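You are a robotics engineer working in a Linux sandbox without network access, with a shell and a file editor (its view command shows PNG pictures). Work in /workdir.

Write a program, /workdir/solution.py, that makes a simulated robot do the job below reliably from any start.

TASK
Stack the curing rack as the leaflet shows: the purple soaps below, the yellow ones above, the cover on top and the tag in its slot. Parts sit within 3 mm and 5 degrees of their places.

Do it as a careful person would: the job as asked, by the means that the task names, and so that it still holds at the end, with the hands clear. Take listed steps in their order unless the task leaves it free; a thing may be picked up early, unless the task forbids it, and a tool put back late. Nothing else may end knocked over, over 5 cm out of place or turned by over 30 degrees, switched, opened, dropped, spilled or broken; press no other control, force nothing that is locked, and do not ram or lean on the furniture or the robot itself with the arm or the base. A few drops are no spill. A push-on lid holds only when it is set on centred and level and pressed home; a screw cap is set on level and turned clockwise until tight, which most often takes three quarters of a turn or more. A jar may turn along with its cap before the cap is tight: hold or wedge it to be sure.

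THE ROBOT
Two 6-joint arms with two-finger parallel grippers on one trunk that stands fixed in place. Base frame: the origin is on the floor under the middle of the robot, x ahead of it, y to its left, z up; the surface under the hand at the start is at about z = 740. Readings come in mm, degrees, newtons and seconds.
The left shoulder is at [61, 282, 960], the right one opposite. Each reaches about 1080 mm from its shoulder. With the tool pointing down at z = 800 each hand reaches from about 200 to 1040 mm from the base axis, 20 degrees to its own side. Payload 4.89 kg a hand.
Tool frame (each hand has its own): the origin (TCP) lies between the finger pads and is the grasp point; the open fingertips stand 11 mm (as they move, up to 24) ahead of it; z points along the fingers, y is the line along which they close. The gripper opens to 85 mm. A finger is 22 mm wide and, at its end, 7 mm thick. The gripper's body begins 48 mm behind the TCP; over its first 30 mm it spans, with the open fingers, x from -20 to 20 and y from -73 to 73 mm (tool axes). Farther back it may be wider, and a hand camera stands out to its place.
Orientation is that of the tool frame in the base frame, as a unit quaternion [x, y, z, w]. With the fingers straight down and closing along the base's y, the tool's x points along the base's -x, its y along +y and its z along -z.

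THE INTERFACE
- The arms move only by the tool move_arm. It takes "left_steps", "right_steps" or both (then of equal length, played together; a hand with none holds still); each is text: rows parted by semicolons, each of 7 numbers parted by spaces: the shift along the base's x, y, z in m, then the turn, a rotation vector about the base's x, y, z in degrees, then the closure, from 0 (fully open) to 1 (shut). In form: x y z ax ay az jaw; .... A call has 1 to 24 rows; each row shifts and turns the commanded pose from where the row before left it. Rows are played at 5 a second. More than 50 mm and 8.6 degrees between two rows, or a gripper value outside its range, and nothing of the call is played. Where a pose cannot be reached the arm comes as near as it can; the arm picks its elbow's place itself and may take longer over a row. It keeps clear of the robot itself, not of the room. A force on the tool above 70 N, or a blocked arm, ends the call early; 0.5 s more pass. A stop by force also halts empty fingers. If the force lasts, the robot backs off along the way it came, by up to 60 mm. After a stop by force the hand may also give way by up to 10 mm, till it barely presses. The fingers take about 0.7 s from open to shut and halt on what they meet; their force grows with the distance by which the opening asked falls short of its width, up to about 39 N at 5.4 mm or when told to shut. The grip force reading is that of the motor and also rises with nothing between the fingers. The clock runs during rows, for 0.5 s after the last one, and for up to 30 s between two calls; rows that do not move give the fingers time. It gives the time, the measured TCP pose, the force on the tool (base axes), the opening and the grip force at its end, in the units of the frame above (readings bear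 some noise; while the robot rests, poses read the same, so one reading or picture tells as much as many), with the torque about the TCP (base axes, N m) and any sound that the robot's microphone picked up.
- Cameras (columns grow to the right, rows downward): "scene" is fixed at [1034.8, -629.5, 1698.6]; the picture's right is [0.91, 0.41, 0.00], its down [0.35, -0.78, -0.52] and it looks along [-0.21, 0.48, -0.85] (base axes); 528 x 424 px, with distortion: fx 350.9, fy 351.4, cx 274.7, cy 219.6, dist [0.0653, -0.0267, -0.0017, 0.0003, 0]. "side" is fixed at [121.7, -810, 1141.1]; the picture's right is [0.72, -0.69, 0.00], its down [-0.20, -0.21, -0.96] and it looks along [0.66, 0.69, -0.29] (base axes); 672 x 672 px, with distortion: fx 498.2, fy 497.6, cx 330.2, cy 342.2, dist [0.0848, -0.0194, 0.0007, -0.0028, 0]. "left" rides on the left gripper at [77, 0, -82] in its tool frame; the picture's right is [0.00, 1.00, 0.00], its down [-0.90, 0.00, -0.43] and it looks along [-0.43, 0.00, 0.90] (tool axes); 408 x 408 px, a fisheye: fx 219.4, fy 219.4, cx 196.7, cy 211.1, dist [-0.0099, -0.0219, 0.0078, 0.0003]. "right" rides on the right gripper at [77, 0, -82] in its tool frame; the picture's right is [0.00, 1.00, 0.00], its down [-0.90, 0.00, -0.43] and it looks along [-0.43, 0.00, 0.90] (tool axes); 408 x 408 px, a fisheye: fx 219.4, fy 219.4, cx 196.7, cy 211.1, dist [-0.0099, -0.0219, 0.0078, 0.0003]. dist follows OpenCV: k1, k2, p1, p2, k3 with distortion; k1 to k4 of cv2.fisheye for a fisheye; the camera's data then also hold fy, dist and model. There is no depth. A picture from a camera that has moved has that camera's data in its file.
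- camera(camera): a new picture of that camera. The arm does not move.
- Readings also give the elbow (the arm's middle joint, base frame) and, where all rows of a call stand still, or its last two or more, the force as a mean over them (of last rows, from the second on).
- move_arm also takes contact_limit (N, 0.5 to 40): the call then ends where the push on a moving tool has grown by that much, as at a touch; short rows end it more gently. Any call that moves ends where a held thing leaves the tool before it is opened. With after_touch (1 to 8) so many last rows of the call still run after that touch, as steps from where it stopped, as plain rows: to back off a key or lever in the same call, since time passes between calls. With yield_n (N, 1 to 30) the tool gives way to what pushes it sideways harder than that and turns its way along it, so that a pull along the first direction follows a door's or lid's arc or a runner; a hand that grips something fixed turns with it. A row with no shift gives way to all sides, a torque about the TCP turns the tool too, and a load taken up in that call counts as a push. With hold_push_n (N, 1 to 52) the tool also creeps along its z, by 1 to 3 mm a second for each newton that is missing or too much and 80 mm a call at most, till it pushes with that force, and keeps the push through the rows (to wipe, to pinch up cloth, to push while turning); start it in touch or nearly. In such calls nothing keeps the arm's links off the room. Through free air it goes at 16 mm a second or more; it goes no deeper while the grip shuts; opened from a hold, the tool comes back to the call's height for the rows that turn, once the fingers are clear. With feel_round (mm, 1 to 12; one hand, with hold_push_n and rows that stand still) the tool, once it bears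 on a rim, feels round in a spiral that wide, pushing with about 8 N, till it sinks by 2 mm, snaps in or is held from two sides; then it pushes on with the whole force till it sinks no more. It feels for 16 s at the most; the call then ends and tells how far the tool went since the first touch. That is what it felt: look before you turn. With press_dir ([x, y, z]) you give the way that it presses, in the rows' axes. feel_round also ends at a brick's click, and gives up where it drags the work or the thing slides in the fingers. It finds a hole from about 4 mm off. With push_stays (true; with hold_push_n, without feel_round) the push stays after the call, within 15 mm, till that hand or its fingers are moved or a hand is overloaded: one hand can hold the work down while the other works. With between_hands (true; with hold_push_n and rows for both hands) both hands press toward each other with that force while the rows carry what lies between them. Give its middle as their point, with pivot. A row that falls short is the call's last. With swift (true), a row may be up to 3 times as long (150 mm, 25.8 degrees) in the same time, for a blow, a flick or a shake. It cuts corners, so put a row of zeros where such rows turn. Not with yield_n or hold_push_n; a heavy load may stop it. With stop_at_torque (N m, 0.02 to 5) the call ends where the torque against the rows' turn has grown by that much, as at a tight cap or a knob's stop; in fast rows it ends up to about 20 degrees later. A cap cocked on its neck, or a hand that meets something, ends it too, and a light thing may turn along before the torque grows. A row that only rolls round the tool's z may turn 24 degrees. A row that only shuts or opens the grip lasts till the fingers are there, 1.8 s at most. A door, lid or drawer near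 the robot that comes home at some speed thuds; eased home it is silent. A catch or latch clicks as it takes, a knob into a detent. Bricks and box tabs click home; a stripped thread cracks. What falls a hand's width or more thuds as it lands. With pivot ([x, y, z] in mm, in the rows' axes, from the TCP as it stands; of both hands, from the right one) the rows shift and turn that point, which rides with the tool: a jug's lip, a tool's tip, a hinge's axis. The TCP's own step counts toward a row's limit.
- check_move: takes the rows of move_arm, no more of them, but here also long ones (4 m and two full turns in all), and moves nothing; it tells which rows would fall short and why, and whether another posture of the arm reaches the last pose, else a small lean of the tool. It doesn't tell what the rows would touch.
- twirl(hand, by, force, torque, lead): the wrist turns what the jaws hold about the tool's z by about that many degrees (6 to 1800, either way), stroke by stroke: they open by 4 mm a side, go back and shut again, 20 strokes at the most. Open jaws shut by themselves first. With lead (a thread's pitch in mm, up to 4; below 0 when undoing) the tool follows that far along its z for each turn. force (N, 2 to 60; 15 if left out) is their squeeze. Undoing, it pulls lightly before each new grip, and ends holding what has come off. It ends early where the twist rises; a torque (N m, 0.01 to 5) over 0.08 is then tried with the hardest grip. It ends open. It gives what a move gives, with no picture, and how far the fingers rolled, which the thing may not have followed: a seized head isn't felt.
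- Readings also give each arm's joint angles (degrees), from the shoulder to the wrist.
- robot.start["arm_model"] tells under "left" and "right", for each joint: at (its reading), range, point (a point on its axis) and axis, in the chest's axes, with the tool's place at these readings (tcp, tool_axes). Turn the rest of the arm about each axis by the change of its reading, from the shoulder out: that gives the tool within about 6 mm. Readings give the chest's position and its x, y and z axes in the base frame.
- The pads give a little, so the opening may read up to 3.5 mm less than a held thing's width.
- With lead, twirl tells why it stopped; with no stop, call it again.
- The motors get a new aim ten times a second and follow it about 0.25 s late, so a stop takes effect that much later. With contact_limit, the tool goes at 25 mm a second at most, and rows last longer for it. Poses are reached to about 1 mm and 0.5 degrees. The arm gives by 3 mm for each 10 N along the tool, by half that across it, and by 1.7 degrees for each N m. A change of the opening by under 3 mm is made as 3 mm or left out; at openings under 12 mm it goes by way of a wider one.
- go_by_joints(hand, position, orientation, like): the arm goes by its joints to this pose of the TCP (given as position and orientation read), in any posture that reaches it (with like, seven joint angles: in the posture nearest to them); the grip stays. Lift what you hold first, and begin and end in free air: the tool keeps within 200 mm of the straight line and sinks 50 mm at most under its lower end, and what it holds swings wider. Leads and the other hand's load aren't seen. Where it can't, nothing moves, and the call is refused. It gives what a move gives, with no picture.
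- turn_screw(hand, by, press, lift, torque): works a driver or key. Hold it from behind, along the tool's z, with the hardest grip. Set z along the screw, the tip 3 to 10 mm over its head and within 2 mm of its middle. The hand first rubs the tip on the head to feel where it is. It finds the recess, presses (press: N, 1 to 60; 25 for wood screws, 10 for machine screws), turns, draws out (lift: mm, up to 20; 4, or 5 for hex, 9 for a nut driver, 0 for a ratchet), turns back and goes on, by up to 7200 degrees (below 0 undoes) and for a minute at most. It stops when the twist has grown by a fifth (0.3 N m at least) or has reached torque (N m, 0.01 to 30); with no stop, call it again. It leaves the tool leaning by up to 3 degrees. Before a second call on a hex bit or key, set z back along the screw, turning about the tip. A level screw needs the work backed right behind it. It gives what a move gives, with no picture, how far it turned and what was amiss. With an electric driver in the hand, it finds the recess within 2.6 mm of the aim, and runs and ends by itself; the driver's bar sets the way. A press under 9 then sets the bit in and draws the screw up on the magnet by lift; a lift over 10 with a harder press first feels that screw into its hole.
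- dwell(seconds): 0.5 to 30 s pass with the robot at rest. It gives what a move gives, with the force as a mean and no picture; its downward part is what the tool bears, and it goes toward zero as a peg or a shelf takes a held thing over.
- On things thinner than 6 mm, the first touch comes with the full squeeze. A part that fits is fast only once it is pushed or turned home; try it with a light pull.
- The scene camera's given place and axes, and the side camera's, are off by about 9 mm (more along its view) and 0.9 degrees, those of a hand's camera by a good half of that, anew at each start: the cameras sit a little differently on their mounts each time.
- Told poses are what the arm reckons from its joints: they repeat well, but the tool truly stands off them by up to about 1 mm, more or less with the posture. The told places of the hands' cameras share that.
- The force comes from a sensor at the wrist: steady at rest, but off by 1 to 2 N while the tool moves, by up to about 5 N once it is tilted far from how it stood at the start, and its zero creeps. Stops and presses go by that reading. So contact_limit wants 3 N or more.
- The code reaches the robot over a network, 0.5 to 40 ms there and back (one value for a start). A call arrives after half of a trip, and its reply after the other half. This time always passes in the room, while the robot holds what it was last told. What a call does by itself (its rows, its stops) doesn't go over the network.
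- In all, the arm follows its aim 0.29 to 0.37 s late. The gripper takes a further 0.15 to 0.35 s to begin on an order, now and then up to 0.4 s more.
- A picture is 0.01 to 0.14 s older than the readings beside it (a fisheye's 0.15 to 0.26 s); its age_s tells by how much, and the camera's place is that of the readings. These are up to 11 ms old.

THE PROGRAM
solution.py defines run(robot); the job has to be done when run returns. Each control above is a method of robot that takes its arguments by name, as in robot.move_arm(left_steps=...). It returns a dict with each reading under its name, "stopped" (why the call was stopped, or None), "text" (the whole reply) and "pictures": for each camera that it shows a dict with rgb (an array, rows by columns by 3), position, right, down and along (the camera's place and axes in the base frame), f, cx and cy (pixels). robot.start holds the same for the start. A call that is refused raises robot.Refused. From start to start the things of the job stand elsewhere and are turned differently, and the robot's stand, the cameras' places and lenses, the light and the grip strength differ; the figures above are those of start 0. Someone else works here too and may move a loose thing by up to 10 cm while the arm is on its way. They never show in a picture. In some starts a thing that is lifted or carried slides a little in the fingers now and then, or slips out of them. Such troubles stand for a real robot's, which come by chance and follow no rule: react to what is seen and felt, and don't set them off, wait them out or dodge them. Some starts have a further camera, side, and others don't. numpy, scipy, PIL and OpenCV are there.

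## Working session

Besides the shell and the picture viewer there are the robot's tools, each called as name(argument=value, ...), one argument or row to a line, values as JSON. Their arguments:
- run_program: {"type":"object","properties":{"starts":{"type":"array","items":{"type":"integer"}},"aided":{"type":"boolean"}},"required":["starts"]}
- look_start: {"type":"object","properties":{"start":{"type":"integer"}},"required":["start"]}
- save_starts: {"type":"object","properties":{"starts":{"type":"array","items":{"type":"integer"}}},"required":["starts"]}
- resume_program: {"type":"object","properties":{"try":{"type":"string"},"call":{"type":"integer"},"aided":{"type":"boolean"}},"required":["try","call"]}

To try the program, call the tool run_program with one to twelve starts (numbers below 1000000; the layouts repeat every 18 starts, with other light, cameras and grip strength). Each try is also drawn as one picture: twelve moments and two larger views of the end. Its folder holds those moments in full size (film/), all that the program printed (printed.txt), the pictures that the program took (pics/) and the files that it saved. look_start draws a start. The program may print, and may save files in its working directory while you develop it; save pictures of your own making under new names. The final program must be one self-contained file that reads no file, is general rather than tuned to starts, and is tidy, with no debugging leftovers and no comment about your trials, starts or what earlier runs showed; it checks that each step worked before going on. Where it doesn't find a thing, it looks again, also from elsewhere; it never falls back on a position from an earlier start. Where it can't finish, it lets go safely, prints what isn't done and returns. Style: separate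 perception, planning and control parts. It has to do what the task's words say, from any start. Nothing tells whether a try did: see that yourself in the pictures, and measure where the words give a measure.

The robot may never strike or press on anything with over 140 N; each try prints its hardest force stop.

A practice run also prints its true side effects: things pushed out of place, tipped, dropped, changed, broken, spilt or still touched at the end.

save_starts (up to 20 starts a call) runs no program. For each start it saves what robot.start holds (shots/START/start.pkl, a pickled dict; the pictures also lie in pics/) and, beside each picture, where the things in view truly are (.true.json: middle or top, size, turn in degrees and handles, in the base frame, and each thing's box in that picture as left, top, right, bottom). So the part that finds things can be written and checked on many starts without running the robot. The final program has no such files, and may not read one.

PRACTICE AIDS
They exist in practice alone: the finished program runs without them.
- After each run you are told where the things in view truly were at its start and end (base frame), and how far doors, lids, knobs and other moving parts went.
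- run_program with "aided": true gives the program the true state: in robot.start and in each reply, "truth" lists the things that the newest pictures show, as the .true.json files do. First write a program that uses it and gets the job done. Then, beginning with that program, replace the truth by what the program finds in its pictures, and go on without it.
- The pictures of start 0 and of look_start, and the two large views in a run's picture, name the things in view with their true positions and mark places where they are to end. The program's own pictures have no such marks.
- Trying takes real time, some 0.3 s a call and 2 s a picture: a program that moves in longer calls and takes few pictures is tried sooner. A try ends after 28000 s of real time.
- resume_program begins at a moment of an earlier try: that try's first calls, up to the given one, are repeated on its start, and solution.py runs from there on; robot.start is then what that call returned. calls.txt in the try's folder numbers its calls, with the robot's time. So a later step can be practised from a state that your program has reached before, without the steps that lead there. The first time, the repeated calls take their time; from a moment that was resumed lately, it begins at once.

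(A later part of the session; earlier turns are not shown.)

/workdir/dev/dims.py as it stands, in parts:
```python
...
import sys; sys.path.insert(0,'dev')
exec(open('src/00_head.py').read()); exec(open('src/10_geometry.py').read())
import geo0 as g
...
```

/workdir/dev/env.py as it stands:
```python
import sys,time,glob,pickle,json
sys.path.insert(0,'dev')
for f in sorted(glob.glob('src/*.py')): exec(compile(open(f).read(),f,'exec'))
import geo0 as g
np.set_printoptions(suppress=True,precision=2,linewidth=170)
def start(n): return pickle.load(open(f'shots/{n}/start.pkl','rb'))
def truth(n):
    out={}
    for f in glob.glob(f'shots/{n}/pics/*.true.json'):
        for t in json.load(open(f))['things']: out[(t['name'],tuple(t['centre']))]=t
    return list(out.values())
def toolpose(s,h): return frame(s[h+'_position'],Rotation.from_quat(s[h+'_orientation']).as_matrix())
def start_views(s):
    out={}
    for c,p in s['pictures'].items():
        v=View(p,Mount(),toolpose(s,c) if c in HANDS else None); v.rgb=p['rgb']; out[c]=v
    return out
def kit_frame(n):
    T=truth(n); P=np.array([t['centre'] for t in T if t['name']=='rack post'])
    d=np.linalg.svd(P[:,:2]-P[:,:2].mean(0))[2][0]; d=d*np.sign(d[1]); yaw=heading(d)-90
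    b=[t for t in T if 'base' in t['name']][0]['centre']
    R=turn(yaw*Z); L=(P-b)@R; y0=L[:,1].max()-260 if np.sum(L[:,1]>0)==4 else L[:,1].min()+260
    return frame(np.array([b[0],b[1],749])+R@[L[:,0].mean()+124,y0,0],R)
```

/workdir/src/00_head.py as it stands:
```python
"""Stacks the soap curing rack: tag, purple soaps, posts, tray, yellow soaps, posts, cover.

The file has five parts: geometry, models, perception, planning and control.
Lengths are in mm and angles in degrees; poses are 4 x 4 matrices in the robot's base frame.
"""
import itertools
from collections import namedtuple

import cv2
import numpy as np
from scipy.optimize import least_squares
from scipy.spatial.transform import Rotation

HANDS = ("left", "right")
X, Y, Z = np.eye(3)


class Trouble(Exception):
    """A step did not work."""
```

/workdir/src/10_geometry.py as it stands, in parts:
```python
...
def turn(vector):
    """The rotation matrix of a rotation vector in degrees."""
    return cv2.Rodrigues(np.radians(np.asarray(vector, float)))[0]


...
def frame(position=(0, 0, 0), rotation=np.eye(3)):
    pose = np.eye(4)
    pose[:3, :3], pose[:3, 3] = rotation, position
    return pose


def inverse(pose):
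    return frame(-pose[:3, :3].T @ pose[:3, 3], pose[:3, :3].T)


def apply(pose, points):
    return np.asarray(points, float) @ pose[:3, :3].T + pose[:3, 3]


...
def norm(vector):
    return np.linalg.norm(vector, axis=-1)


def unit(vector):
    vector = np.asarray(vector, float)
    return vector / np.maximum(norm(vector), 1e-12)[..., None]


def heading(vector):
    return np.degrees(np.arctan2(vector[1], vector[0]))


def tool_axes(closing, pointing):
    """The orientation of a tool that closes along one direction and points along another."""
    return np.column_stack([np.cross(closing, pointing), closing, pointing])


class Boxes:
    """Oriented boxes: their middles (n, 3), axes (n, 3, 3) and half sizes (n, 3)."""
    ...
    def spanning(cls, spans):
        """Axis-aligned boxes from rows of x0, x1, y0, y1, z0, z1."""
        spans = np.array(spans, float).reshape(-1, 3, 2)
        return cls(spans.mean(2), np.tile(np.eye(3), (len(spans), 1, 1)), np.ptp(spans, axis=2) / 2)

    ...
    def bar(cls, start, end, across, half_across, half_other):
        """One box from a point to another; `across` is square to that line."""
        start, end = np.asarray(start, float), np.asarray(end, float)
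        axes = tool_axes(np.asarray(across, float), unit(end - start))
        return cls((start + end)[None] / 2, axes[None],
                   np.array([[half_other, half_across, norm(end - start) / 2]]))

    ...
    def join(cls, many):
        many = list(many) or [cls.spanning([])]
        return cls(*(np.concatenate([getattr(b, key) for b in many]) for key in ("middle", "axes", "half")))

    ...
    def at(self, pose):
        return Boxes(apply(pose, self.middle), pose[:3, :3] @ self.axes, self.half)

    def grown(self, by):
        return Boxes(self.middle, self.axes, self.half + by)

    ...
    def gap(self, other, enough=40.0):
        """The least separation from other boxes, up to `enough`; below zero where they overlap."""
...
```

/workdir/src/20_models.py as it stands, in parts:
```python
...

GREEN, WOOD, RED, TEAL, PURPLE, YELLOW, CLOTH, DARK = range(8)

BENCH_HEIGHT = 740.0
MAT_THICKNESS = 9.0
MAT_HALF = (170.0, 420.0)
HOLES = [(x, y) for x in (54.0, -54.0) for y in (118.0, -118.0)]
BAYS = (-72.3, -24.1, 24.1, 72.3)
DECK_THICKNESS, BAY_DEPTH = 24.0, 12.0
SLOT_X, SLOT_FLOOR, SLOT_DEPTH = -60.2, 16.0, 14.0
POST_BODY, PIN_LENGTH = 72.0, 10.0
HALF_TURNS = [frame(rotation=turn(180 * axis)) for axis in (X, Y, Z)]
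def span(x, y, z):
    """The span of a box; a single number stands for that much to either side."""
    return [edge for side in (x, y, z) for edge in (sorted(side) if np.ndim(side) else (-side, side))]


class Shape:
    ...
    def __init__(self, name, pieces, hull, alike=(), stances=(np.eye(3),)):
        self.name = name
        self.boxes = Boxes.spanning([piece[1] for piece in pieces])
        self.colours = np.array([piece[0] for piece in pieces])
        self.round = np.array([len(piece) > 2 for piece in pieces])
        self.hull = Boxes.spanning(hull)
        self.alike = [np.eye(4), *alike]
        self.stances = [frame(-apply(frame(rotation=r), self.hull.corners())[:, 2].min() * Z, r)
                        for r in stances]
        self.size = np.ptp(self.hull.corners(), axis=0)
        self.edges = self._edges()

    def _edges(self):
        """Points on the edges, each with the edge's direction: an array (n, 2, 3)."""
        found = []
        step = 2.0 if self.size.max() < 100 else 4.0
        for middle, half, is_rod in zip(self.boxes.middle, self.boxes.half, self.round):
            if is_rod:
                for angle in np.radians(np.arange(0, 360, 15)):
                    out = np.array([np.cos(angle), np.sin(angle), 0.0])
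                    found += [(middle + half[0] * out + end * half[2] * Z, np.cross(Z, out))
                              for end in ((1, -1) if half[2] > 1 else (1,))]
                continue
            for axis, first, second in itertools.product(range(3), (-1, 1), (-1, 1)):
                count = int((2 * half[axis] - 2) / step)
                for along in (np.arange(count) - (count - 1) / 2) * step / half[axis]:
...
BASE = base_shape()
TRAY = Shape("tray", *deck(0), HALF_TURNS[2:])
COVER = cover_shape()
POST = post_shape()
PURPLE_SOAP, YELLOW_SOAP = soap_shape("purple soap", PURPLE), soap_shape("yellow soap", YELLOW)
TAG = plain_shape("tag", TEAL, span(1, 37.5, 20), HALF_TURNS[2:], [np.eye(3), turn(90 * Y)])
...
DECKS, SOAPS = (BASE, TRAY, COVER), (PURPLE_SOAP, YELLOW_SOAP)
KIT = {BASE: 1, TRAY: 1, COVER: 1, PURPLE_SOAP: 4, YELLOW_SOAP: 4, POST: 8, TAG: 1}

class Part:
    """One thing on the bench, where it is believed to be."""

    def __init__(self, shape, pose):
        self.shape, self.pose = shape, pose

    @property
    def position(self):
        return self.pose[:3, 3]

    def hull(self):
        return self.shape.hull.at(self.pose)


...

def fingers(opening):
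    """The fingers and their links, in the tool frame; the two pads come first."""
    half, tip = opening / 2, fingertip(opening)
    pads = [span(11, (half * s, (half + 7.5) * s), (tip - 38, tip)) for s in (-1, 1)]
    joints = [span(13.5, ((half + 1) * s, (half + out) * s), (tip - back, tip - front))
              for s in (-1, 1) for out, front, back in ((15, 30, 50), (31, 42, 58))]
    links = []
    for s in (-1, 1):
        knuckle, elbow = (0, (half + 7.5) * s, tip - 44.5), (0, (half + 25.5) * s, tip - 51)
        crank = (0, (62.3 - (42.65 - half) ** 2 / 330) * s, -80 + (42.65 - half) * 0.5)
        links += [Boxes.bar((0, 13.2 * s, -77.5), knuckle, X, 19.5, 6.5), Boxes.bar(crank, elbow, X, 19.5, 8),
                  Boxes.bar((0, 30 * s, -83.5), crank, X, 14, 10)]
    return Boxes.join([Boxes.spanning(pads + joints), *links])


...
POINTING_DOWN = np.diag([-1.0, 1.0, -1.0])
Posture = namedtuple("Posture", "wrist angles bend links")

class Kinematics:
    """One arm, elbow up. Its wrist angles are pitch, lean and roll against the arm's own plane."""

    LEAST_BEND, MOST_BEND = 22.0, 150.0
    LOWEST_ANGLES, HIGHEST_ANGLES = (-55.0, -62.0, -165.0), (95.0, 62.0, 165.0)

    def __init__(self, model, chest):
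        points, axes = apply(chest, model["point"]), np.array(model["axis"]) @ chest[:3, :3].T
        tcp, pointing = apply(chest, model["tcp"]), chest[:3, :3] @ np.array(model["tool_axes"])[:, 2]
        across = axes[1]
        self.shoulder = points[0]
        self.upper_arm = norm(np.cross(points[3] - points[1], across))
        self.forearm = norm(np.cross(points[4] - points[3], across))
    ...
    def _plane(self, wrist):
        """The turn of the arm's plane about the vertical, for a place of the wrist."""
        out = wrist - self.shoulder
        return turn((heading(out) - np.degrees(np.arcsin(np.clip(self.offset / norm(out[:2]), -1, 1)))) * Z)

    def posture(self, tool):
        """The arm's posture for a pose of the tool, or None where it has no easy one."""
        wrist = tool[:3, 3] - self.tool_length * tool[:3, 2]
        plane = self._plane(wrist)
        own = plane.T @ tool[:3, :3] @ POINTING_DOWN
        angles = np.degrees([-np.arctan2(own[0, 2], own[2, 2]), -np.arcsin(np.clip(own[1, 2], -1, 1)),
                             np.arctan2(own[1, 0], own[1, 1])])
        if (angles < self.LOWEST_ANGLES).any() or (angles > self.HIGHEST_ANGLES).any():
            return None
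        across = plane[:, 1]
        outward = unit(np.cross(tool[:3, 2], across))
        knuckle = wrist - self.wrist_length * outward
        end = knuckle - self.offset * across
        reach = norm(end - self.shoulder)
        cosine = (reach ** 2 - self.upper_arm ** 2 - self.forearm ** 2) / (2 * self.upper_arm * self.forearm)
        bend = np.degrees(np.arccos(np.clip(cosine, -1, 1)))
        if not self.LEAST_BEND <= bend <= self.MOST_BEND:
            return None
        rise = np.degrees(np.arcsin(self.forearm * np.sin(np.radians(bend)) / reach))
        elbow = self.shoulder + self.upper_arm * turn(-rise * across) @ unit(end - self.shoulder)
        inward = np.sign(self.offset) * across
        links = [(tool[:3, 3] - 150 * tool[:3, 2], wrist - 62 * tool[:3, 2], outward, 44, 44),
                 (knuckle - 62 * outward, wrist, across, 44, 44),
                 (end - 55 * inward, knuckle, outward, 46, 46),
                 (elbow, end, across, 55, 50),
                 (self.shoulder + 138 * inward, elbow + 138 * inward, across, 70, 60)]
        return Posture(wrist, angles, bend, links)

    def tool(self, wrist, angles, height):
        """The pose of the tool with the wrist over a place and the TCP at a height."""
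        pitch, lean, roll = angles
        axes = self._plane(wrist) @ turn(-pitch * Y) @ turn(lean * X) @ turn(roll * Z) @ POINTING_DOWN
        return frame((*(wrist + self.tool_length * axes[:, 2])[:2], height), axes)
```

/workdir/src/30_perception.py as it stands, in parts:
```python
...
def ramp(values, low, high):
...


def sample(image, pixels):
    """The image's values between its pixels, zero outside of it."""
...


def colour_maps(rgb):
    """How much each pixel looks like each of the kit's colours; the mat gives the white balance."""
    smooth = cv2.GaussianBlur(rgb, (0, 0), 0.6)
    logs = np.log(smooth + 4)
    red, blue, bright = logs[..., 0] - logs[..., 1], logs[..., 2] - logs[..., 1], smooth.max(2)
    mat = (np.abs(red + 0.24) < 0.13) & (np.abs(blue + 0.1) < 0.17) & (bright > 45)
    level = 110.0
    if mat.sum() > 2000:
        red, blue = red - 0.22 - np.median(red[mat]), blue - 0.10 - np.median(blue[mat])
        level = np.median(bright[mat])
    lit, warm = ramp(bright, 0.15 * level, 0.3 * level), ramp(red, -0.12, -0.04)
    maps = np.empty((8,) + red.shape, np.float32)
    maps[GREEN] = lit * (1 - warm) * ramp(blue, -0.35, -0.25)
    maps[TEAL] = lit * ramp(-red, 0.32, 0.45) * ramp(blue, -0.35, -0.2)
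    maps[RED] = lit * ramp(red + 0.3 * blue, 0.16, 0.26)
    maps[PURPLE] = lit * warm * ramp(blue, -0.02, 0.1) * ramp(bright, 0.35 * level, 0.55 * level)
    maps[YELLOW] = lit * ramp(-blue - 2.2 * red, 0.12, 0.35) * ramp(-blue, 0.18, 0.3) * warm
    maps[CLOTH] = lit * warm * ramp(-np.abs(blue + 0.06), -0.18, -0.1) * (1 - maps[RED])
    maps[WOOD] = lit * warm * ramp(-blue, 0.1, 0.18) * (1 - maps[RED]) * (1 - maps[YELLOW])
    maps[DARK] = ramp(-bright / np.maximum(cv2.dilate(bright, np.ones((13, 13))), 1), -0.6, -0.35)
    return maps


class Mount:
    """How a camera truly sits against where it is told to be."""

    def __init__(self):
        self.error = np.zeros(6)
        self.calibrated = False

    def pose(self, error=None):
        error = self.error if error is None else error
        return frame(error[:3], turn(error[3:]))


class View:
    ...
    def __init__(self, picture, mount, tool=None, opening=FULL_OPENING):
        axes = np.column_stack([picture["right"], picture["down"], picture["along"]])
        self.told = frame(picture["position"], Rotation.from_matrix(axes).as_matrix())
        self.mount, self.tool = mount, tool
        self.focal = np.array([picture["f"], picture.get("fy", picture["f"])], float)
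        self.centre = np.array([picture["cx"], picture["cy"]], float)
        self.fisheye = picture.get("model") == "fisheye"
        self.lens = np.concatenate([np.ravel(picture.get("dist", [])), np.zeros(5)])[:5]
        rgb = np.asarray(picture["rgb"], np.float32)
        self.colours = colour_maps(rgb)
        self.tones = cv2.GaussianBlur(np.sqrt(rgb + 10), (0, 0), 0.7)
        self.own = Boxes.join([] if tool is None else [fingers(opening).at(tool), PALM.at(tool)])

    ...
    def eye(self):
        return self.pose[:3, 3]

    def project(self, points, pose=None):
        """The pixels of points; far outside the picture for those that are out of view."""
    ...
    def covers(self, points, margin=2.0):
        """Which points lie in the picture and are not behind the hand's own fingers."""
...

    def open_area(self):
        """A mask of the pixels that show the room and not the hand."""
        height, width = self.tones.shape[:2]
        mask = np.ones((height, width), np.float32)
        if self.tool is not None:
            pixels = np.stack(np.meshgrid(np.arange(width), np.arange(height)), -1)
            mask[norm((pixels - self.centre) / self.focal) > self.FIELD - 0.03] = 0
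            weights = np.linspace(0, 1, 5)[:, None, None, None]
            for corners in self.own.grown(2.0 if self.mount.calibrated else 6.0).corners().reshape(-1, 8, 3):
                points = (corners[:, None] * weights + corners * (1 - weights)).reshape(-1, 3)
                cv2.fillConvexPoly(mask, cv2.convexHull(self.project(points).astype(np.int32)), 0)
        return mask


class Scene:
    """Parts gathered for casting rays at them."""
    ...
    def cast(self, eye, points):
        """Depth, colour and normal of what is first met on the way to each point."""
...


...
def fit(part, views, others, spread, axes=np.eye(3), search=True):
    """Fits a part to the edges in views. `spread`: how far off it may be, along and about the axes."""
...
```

```bash
cd /workdir && python3 - <<'EOF'
import re
p='src/20_models.py'; s=open(p).read()
s=s.replace("MAT_HALF = (170.0, 420.0)","MAT_HALF = (170.0, 430.0)")
s=s.replace("""GREEN, WOOD, RED, TEAL, PURPLE, YELLOW, CLOTH, DARK = range(8)
""","""RED, TEAL, PURPLE, YELLOW, GREEN, WOOD, CLOTH, DARK = range(8)
""")
s=s.replace("""        self.edges = self._edges()

""","""        self.edges = self._edges()
        self.key = self.colours.min()
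        self.inside, self.beside = self._marks()

    def _marks(self):
        \"\"\"Points just inside the pieces of the part's tell-tale colour, and points just beside them.\"\"\"
        boxes, rods = self.boxes[self.colours == self.key], self.round[self.colours == self.key]
        corners = boxes.grown(9).corners()
        points = np.random.default_rng(0).uniform(corners.min(0), corners.max(0), (20000, 3))
        offsets = np.abs(points[:, None] - boxes.middle)
        offsets[:, rods, 0] = norm(offsets[:, rods, :2])
        outside = (offsets - boxes.half).max(2).min(1)
        return points[(outside > -6) & (outside < -0.5)][:200], points[(outside > 3.5) & (outside < 9)][:200]

""")
s=s.replace("""class Part:
""",'''# The furniture, against the mat: the bench, the shelves at its left end, the board above its back,
# and the room in which the leaflet stands.
BENCH_TOP = Boxes.spanning([span((-212, 700), 625, (-60, -MAT_THICKNESS))])
FURNITURE = Boxes.spanning([span((-600, 800), (640, 1000), (-750, 1500)), span((290, 800), 900, (570, 700))])
LEAFLET = Boxes.spanning([span((0, 200), 290, (0, 300))]).at(frame((215, 0, -MAT_THICKNESS), turn(22 * Y)))

Seat = namedtuple("Seat", "name shape deck place depth")


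def level(name, deck_shape, foot, soap, lid):
    """The steps that fill one deck: four soaps, four posts and the deck that goes onto them."""
    top = foot + DECK_THICKNESS
    return [[Seat(f"{soap.name} {n + 1}", soap, deck_shape, (0, y, foot + BAY_DEPTH + soap.size[2] / 2), BAY_DEPTH)
             for n, y in enumerate(BAYS)],
            [Seat(f"{name} post {n + 1}", POST, deck_shape, (x, y, top + POST_BODY / 2), PIN_LENGTH)
             for n, (x, y) in enumerate(HOLES)],
            [Seat(lid.name, lid, deck_shape, (0, 0, top + POST_BODY), PIN_LENGTH)]]


STEPS = [[Seat("tag", TAG, BASE, (SLOT_X, 0, SLOT_FLOOR + TAG.size[2] / 2), SLOT_DEPTH)],
         *level("lower", BASE, 10, PURPLE_SOAP, TRAY), *level("upper", TRAY, 0, YELLOW_SOAP, COVER)]


class Part:
''')
s=s.replace('''Posture = namedtuple("Posture", "wrist angles bend links")''','''Posture = namedtuple("Posture", "wrist angles ease joints")''')
i=s.index("    def posture(self, tool):"); j=s.index("    def tool(self, wrist")
s=s[:i]+'''    def posture(self, tool):
        """The arm's posture for a pose of the tool; its ease is how far it stays from its limits."""
        wrist = tool[:3, 3] - self.tool_length * tool[:3, 2]
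        plane = self._plane(wrist)
        own = plane.T @ tool[:3, :3] @ POINTING_DOWN
        angles = np.degrees([-np.arctan2(own[0, 2], own[2, 2]), -np.arcsin(np.clip(own[1, 2], -1, 1)),
                             np.arctan2(own[1, 0], own[1, 1])])
        across, outward = plane[:, 1], unit(plane @ (-own[2, 2], 0, own[0, 2]))
        knuckle = wrist - self.wrist_length * outward
        end = knuckle - self.offset * across
        reach = norm(end - self.shoulder)
        cosine = (reach ** 2 - self.upper_arm ** 2 - self.forearm ** 2) / (2 * self.upper_arm * self.forearm)
        bend = np.degrees(np.arccos(np.clip(cosine, -1, 1)))
        rise = np.degrees(np.arcsin(np.clip(self.forearm * np.sin(np.radians(bend)) / reach, -1, 1)))
        elbow = self.shoulder + self.upper_arm * turn(-rise * across) @ unit(end - self.shoulder)
        ease = min(bend - self.LEAST_BEND, self.MOST_BEND - bend,
                   *(angles - self.LOWEST_ANGLES), *(self.HIGHEST_ANGLES - angles))
        return Posture(wrist, angles, ease, (elbow, end, knuckle, across, outward))

    def links(self, tool, posture):
        """Boxes round the arm's links."""
        elbow, end, knuckle, across, outward = posture.joints
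        inward = np.sign(self.offset) * across
        bars = [(tool[:3, 3] - 150 * tool[:3, 2], posture.wrist - 62 * tool[:3, 2], outward, 44, 44),
                (knuckle - 62 * outward, posture.wrist, across, 44, 44),
                (end - 55 * inward, knuckle, outward, 46, 46),
                (elbow, end, across, 55, 50),
                (self.shoulder + 138 * inward, elbow + 138 * inward, across, 70, 60)]
        return Boxes.join(Boxes.bar(*bar) for bar in bars)

'''+s[j:]
s=s.replace("LEAST_BEND, MOST_BEND = 22.0, 150.0","LEAST_BEND, MOST_BEND = 24.0, 145.0").replace("(-55.0, -62.0, -165.0), (95.0, 62.0, 165.0)","(-55.0, -62.0, -162.0), (95.0, 62.0, 162.0)")
s=s.replace("def fingers(opening):","@functools.lru_cache(maxsize=None)\ndef fingers(opening):")
open(p,'w').write(s)
p='src/00_head.py'; s=open(p).read(); s=s.replace("import itertools\n","import functools\nimport itertools\n"); open(p,'w').write(s)
p='src/10_geometry.py'; s=open(p).read()
s=s.replace('''def heading(vector):''','''def cross(a, b):
    """The cross product of two single vectors."""
    return np.array([a[1] * b[2] - a[2] * b[1], a[2] * b[0] - a[0] * b[2], a[0] * b[1] - a[1] * b[0]])


def heading(vector):''').replace("np.column_stack([np.cross(closing, pointing), closing, pointing])","np.column_stack([cross(closing, pointing), closing, pointing])")
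open(p,'w').write(s)
p='src/30_perception.py'; s=open(p).read()
i=s.index("    maps = np.empty((8,)"); j=s.index("class Mount:")
s=s[:i]+'''    maps = np.empty((GREEN + 1,) + red.shape, np.float32)
    maps[RED] = lit * ramp(red + 0.3 * blue, 0.16, 0.26)
    maps[TEAL] = lit * ramp(-red, 0.32, 0.45) * ramp(blue, -0.35, -0.2)
    maps[PURPLE] = lit * warm * ramp(blue, -0.02, 0.1) * ramp(bright, 0.35 * level, 0.55 * level)
    maps[YELLOW] = lit * warm * ramp(-blue - 2.2 * red, 0.12, 0.35) * ramp(-blue, 0.18, 0.3)
    maps[GREEN] = lit * (1 - warm) * ramp(blue, -0.35, -0.25)
    return maps


'''+s[j:]
s=s.replace("fingers(opening).at(tool)","fingers(round(opening)).at(tool)")
s=s.replace("    def open_area(self):","    @functools.cached_property\n    def open_area(self):").replace("self.own.grown(2.0 if self.mount.calibrated else 6.0)","self.own.grown(3.0)")
s=s.rstrip()+'''


def likeness(part, views, others):
    """How much more of its colour the views show on a part than beside it, and on how many points."""
    shape, shown = part.shape, ([], [])
    alone, scene = Scene([part]), Scene([part] + [other for other in others if other is not part])
    for view in views:
        for marks, values in zip((shape.inside, shape.beside), shown):
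            points = apply(part.pose, marks)
            points = points[view.covers(points)]
            depth, colour, _ = scene.cast(view.eye, points)
            expected = colour == shape.key
            if marks is shape.inside:
                expected &= depth > alone.cast(view.eye, points)[0] - 0.1
            else:
                expected = ~expected
            values.extend(sample(view.colours[shape.key], view.project(points[expected])))
    return np.mean(shown[0] or [0]) - np.mean(shown[1] or [0]), len(shown[0])


class Volume:
    """The colours that the views agree on, on a grid of points over a patch of the bench."""

    def __init__(self, views, pose, half, heights, step, farthest):
        self.pose, self.heights, self.step = pose, np.asarray(heights, float), step
        self.xs, self.ys = (np.arange(-h, h, step) for h in half)
        self.colours = np.zeros((GREEN + 1, len(heights), len(self.xs), len(self.ys)), np.float32)
        grid = np.stack(np.meshgrid(self.xs, self.ys, [0.0], indexing="ij"), -1)[:, :, 0]
        for level_, height in enumerate(heights):
            points, total = apply(pose, grid + height * Z), 0.3
            for view in views:
                pixels = view.project(points)
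                weight = sample(view.open_area, pixels) * ramp(-norm(points - view.eye) / farthest, -1, -0.7)
                total = total + weight
                for colour, image in enumerate(view.colours):
                    self.colours[colour, level_] += weight * sample(image, pixels)
            self.colours[:, level_] /= total

    def matches(self, colour, inside, beside, yaws, count, apart):
        """The best places for a pattern of points, as (score, pose); none nearer to another than `apart`."""
        pad = int(norm(np.concatenate([inside, beside])[:, :2]).max() / self.step) + 2
        layers = np.pad(self.colours[colour], ((0, 0), (pad, pad), (pad, pad)))
        rows, columns = len(self.xs), len(self.ys)
        scores = np.zeros((len(yaws), rows, columns), np.float32)
        for score, yaw in zip(scores, yaws):
            for points, sign in ((inside, 1), (beside, -1)):
                cells = np.rint(points @ turn(yaw * Z).T / self.step).astype(int) + pad
                levels = np.abs(points[:, 2:] - self.heights).argmin(1)
                total = np.zeros_like(score)
                for k, (i, j, _) in zip(levels, cells):
                    total += layers[k, i:i + rows, j:j + columns]
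                score += sign * total / len(points)
        best, found = scores.max(0), []
        for _ in range(count):
            i, j = np.unravel_index(best.argmax(), best.shape)
            place = frame((self.xs[i], self.ys[j], 0), turn(yaws[scores[:, i, j].argmax()] * Z))
            found.append((best[i, j], self.pose @ place))
            best[np.hypot(self.xs[:, None] - self.xs[i], self.ys - self.ys[j]) < apart] = -1
        return found


def find_mat(views):
    """The pose of the mat's middle with its x away from the robot, or None where it isn't seen."""
    volume = Volume(views, frame((700, 0, BENCH_HEIGHT + MAT_THICKNESS)), (650, 1100), [0], 6.0, 4000)
    points = np.random.default_rng(0).uniform(-1, 1, (4000, 3)) * (*np.add(MAT_HALF, 40), 0)
    outside = (np.abs(points[:, :2]) - MAT_HALF).max(1)
    (score, pose), = volume.matches(GREEN, points[(outside < -8) & (outside > -70)][:300],
                                    points[outside > 8][:300], np.arange(-90, 90, 1.5), 1, 0)
    if score < 0.2:
        return None
    return pose if pose[:3, 0] @ unit(pose[:3, 3] * (1, 1, 0)) > 0 else pose @ HALF_TURNS[2]


def proposals(shape, volume, count):
    """Poses in which a kind of part may be resting in a volume, the likeliest first."""
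    found, above = [], 1e3 * Z
    for stance in shape.stances:
        scene = Scene([Part(shape, stance)])
        inside, beside = apply(stance, shape.inside), apply(stance, shape.beside)
        inside = inside[scene.cast(above, inside)[1] == shape.key]
        depth, colour, _ = scene.cast(above, beside)
        beside = beside[((colour != shape.key) | (depth > norm(beside - above))) & (beside[:, 2] > 3)]
        whole = 360 if shape is BASE else 1 if shape is POST and stance[2, 2] > 0.9 else 180
        yaws = np.arange(0, whole, 4 if shape in DECKS else 10)
        found += [(score, pose @ stance)
                  for score, pose in volume.matches(shape.key, inside - 3 * Z, beside - 3 * Z, yaws, count, 18)]
    found.sort(key=lambda match: -match[0])
    return [(score, pose) for score, pose in found[:count + 4] if score > max(0.1, 0.4 * found[0][0])]


def nearest_views(part, views, count=6):
    showing = [view for view in views if view.covers(apply(part.pose, part.shape.inside[:40])).mean() > 0.4]
    return sorted(showing, key=lambda view: norm(view.eye - part.position))[:count]


Sighting = namedtuple("Sighting", "pose edges colour count")


def sight(part, views, others, spread, axes=np.eye(3)):
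    """Fits a part to views and tells how well its edges and its colour bear the fit out."""
    if not views:
        return Sighting(part.pose, 0.0, 0.0, 0)
    others = [other for other in others if other is not part]
    pose, share, count = fit(part, views, others, spread, axes)
    return Sighting(pose, share, likeness(Part(part.shape, pose), views, others)[0], count)


def convincing(sighting):
    return sighting.edges > 0.45 and sighting.colour > 0.3


def resting_spread(shape):
    """How far a part may rest from a level pose that is roughly right."""
    tilt = 6.0 if shape in SOAPS else 1.5
    return (4, 4, 4, tilt, tilt, 3.0 if shape in DECKS else 6.0)


def search(shape, wanted, volume, views, known):
    """Looks for so many parts of a kind that are not among the known ones."""
    def free(part, others):
        return part.hull().gap(Boxes.join(other.hull() for other in others), 1.0) > -3.0

    sightings = []
    for _, pose in proposals(shape, volume, KIT[shape] + 2):
        part = Part(shape, pose)
        if free(part, [other for other in known if other.shape is shape]):
            chosen = nearest_views(part, views)
            part.pose = sight(part, chosen, known, resting_spread(shape)).pose
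            sightings.append(sight(part, chosen, known, resting_spread(shape)))
    found = []
    for sighting in sorted(filter(convincing, sightings), key=lambda s: -s.edges * s.colour):
        part = Part(shape, sighting.pose)
        if len(found) < wanted and free(part, known + found):
            found.append(part)
    return found


'''
open(p,'w').write(s)
EOF
cat > dev/t7.py <<'EOF'
exec(open('dev/env.py').read())
for n in range(18):
    s=start(n); V=start_views(s); K=kit_frame(n); out=[]
    for names in (('scene','left','right'),('left','right'),('scene',)):
        t=time.time(); m=find_mat([V[c] for c in names])
        out.append(None if m is None else np.round([*(inverse(K)@m)[:2,3],heading((inverse(K)@m)[:3,0])],0))
    print(n,*out,round(time.time()-t,1))
EOF
python3 dev/t7.py
```

```text
0 [16. 16. -2.] [ 4. 22. -2.] [34. 11. -4.] 1.0
1 [-6.  3.  3.] [-12.  21.   3.] [12. -9.  6.] 1.0
2 [-4. -7.  0.] [-4. -7.  0.] [-9. 23.  2.] 1.0
3 [12. 57. -2.] [ -6. -15.  -2.] [24. 51.  0.] 1.0
4 [ 10. -11.  -2.] [ 4. 19.  2.] [ 28. -17.   0.] 1.0
5 [ 6. 33. -2.] [ -6. 123.   2.] [24.  3. -4.] 1.0
6 [-1. -4.  0.] [-1. -4.  0.] [-7. -4.  0.] 1.0
7 [ 4. -7.  0.] [  4. -13.   0.] [ 4. 23.  3.] 1.0
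8 [ -4. -17.   0.] [ -4. -17.   0.] [-10.   7.   3.] 1.0
9 [-1.  2.  0.] [ -7. -28.  -1.] [-7.  2.  2.] 1.0
10 [-4. 11.  3.] [-10.  17.   2.] [-4.  5.  3.] 1.0
11 [ 6.  5. -2.] [ 6. -1. -2.] [ 0. 17.  0.] 1.0
12 [32. 67.  1.] [3. 6. 1.] [44. 79.  1.] 1.0
13 [-8. 13.  2.] [3. 1. 2.] [-20.  13.   3.] 1.1
14 [ 3. 14. -1.] [ -9. 134.   0.] [15. 14. -1.] 1.0
15 [-4. -1.  0.] [ -4. 137.   0.] [-4.  5.  0.] 1.0
16 [ 4. -1. -2.] [-2.  5. -2.] [ 28. -31. -15.] 1.0
17 [172. 993.  88.] [-8.  9.  2.] [-278.  789.  -24.] 1.0
```

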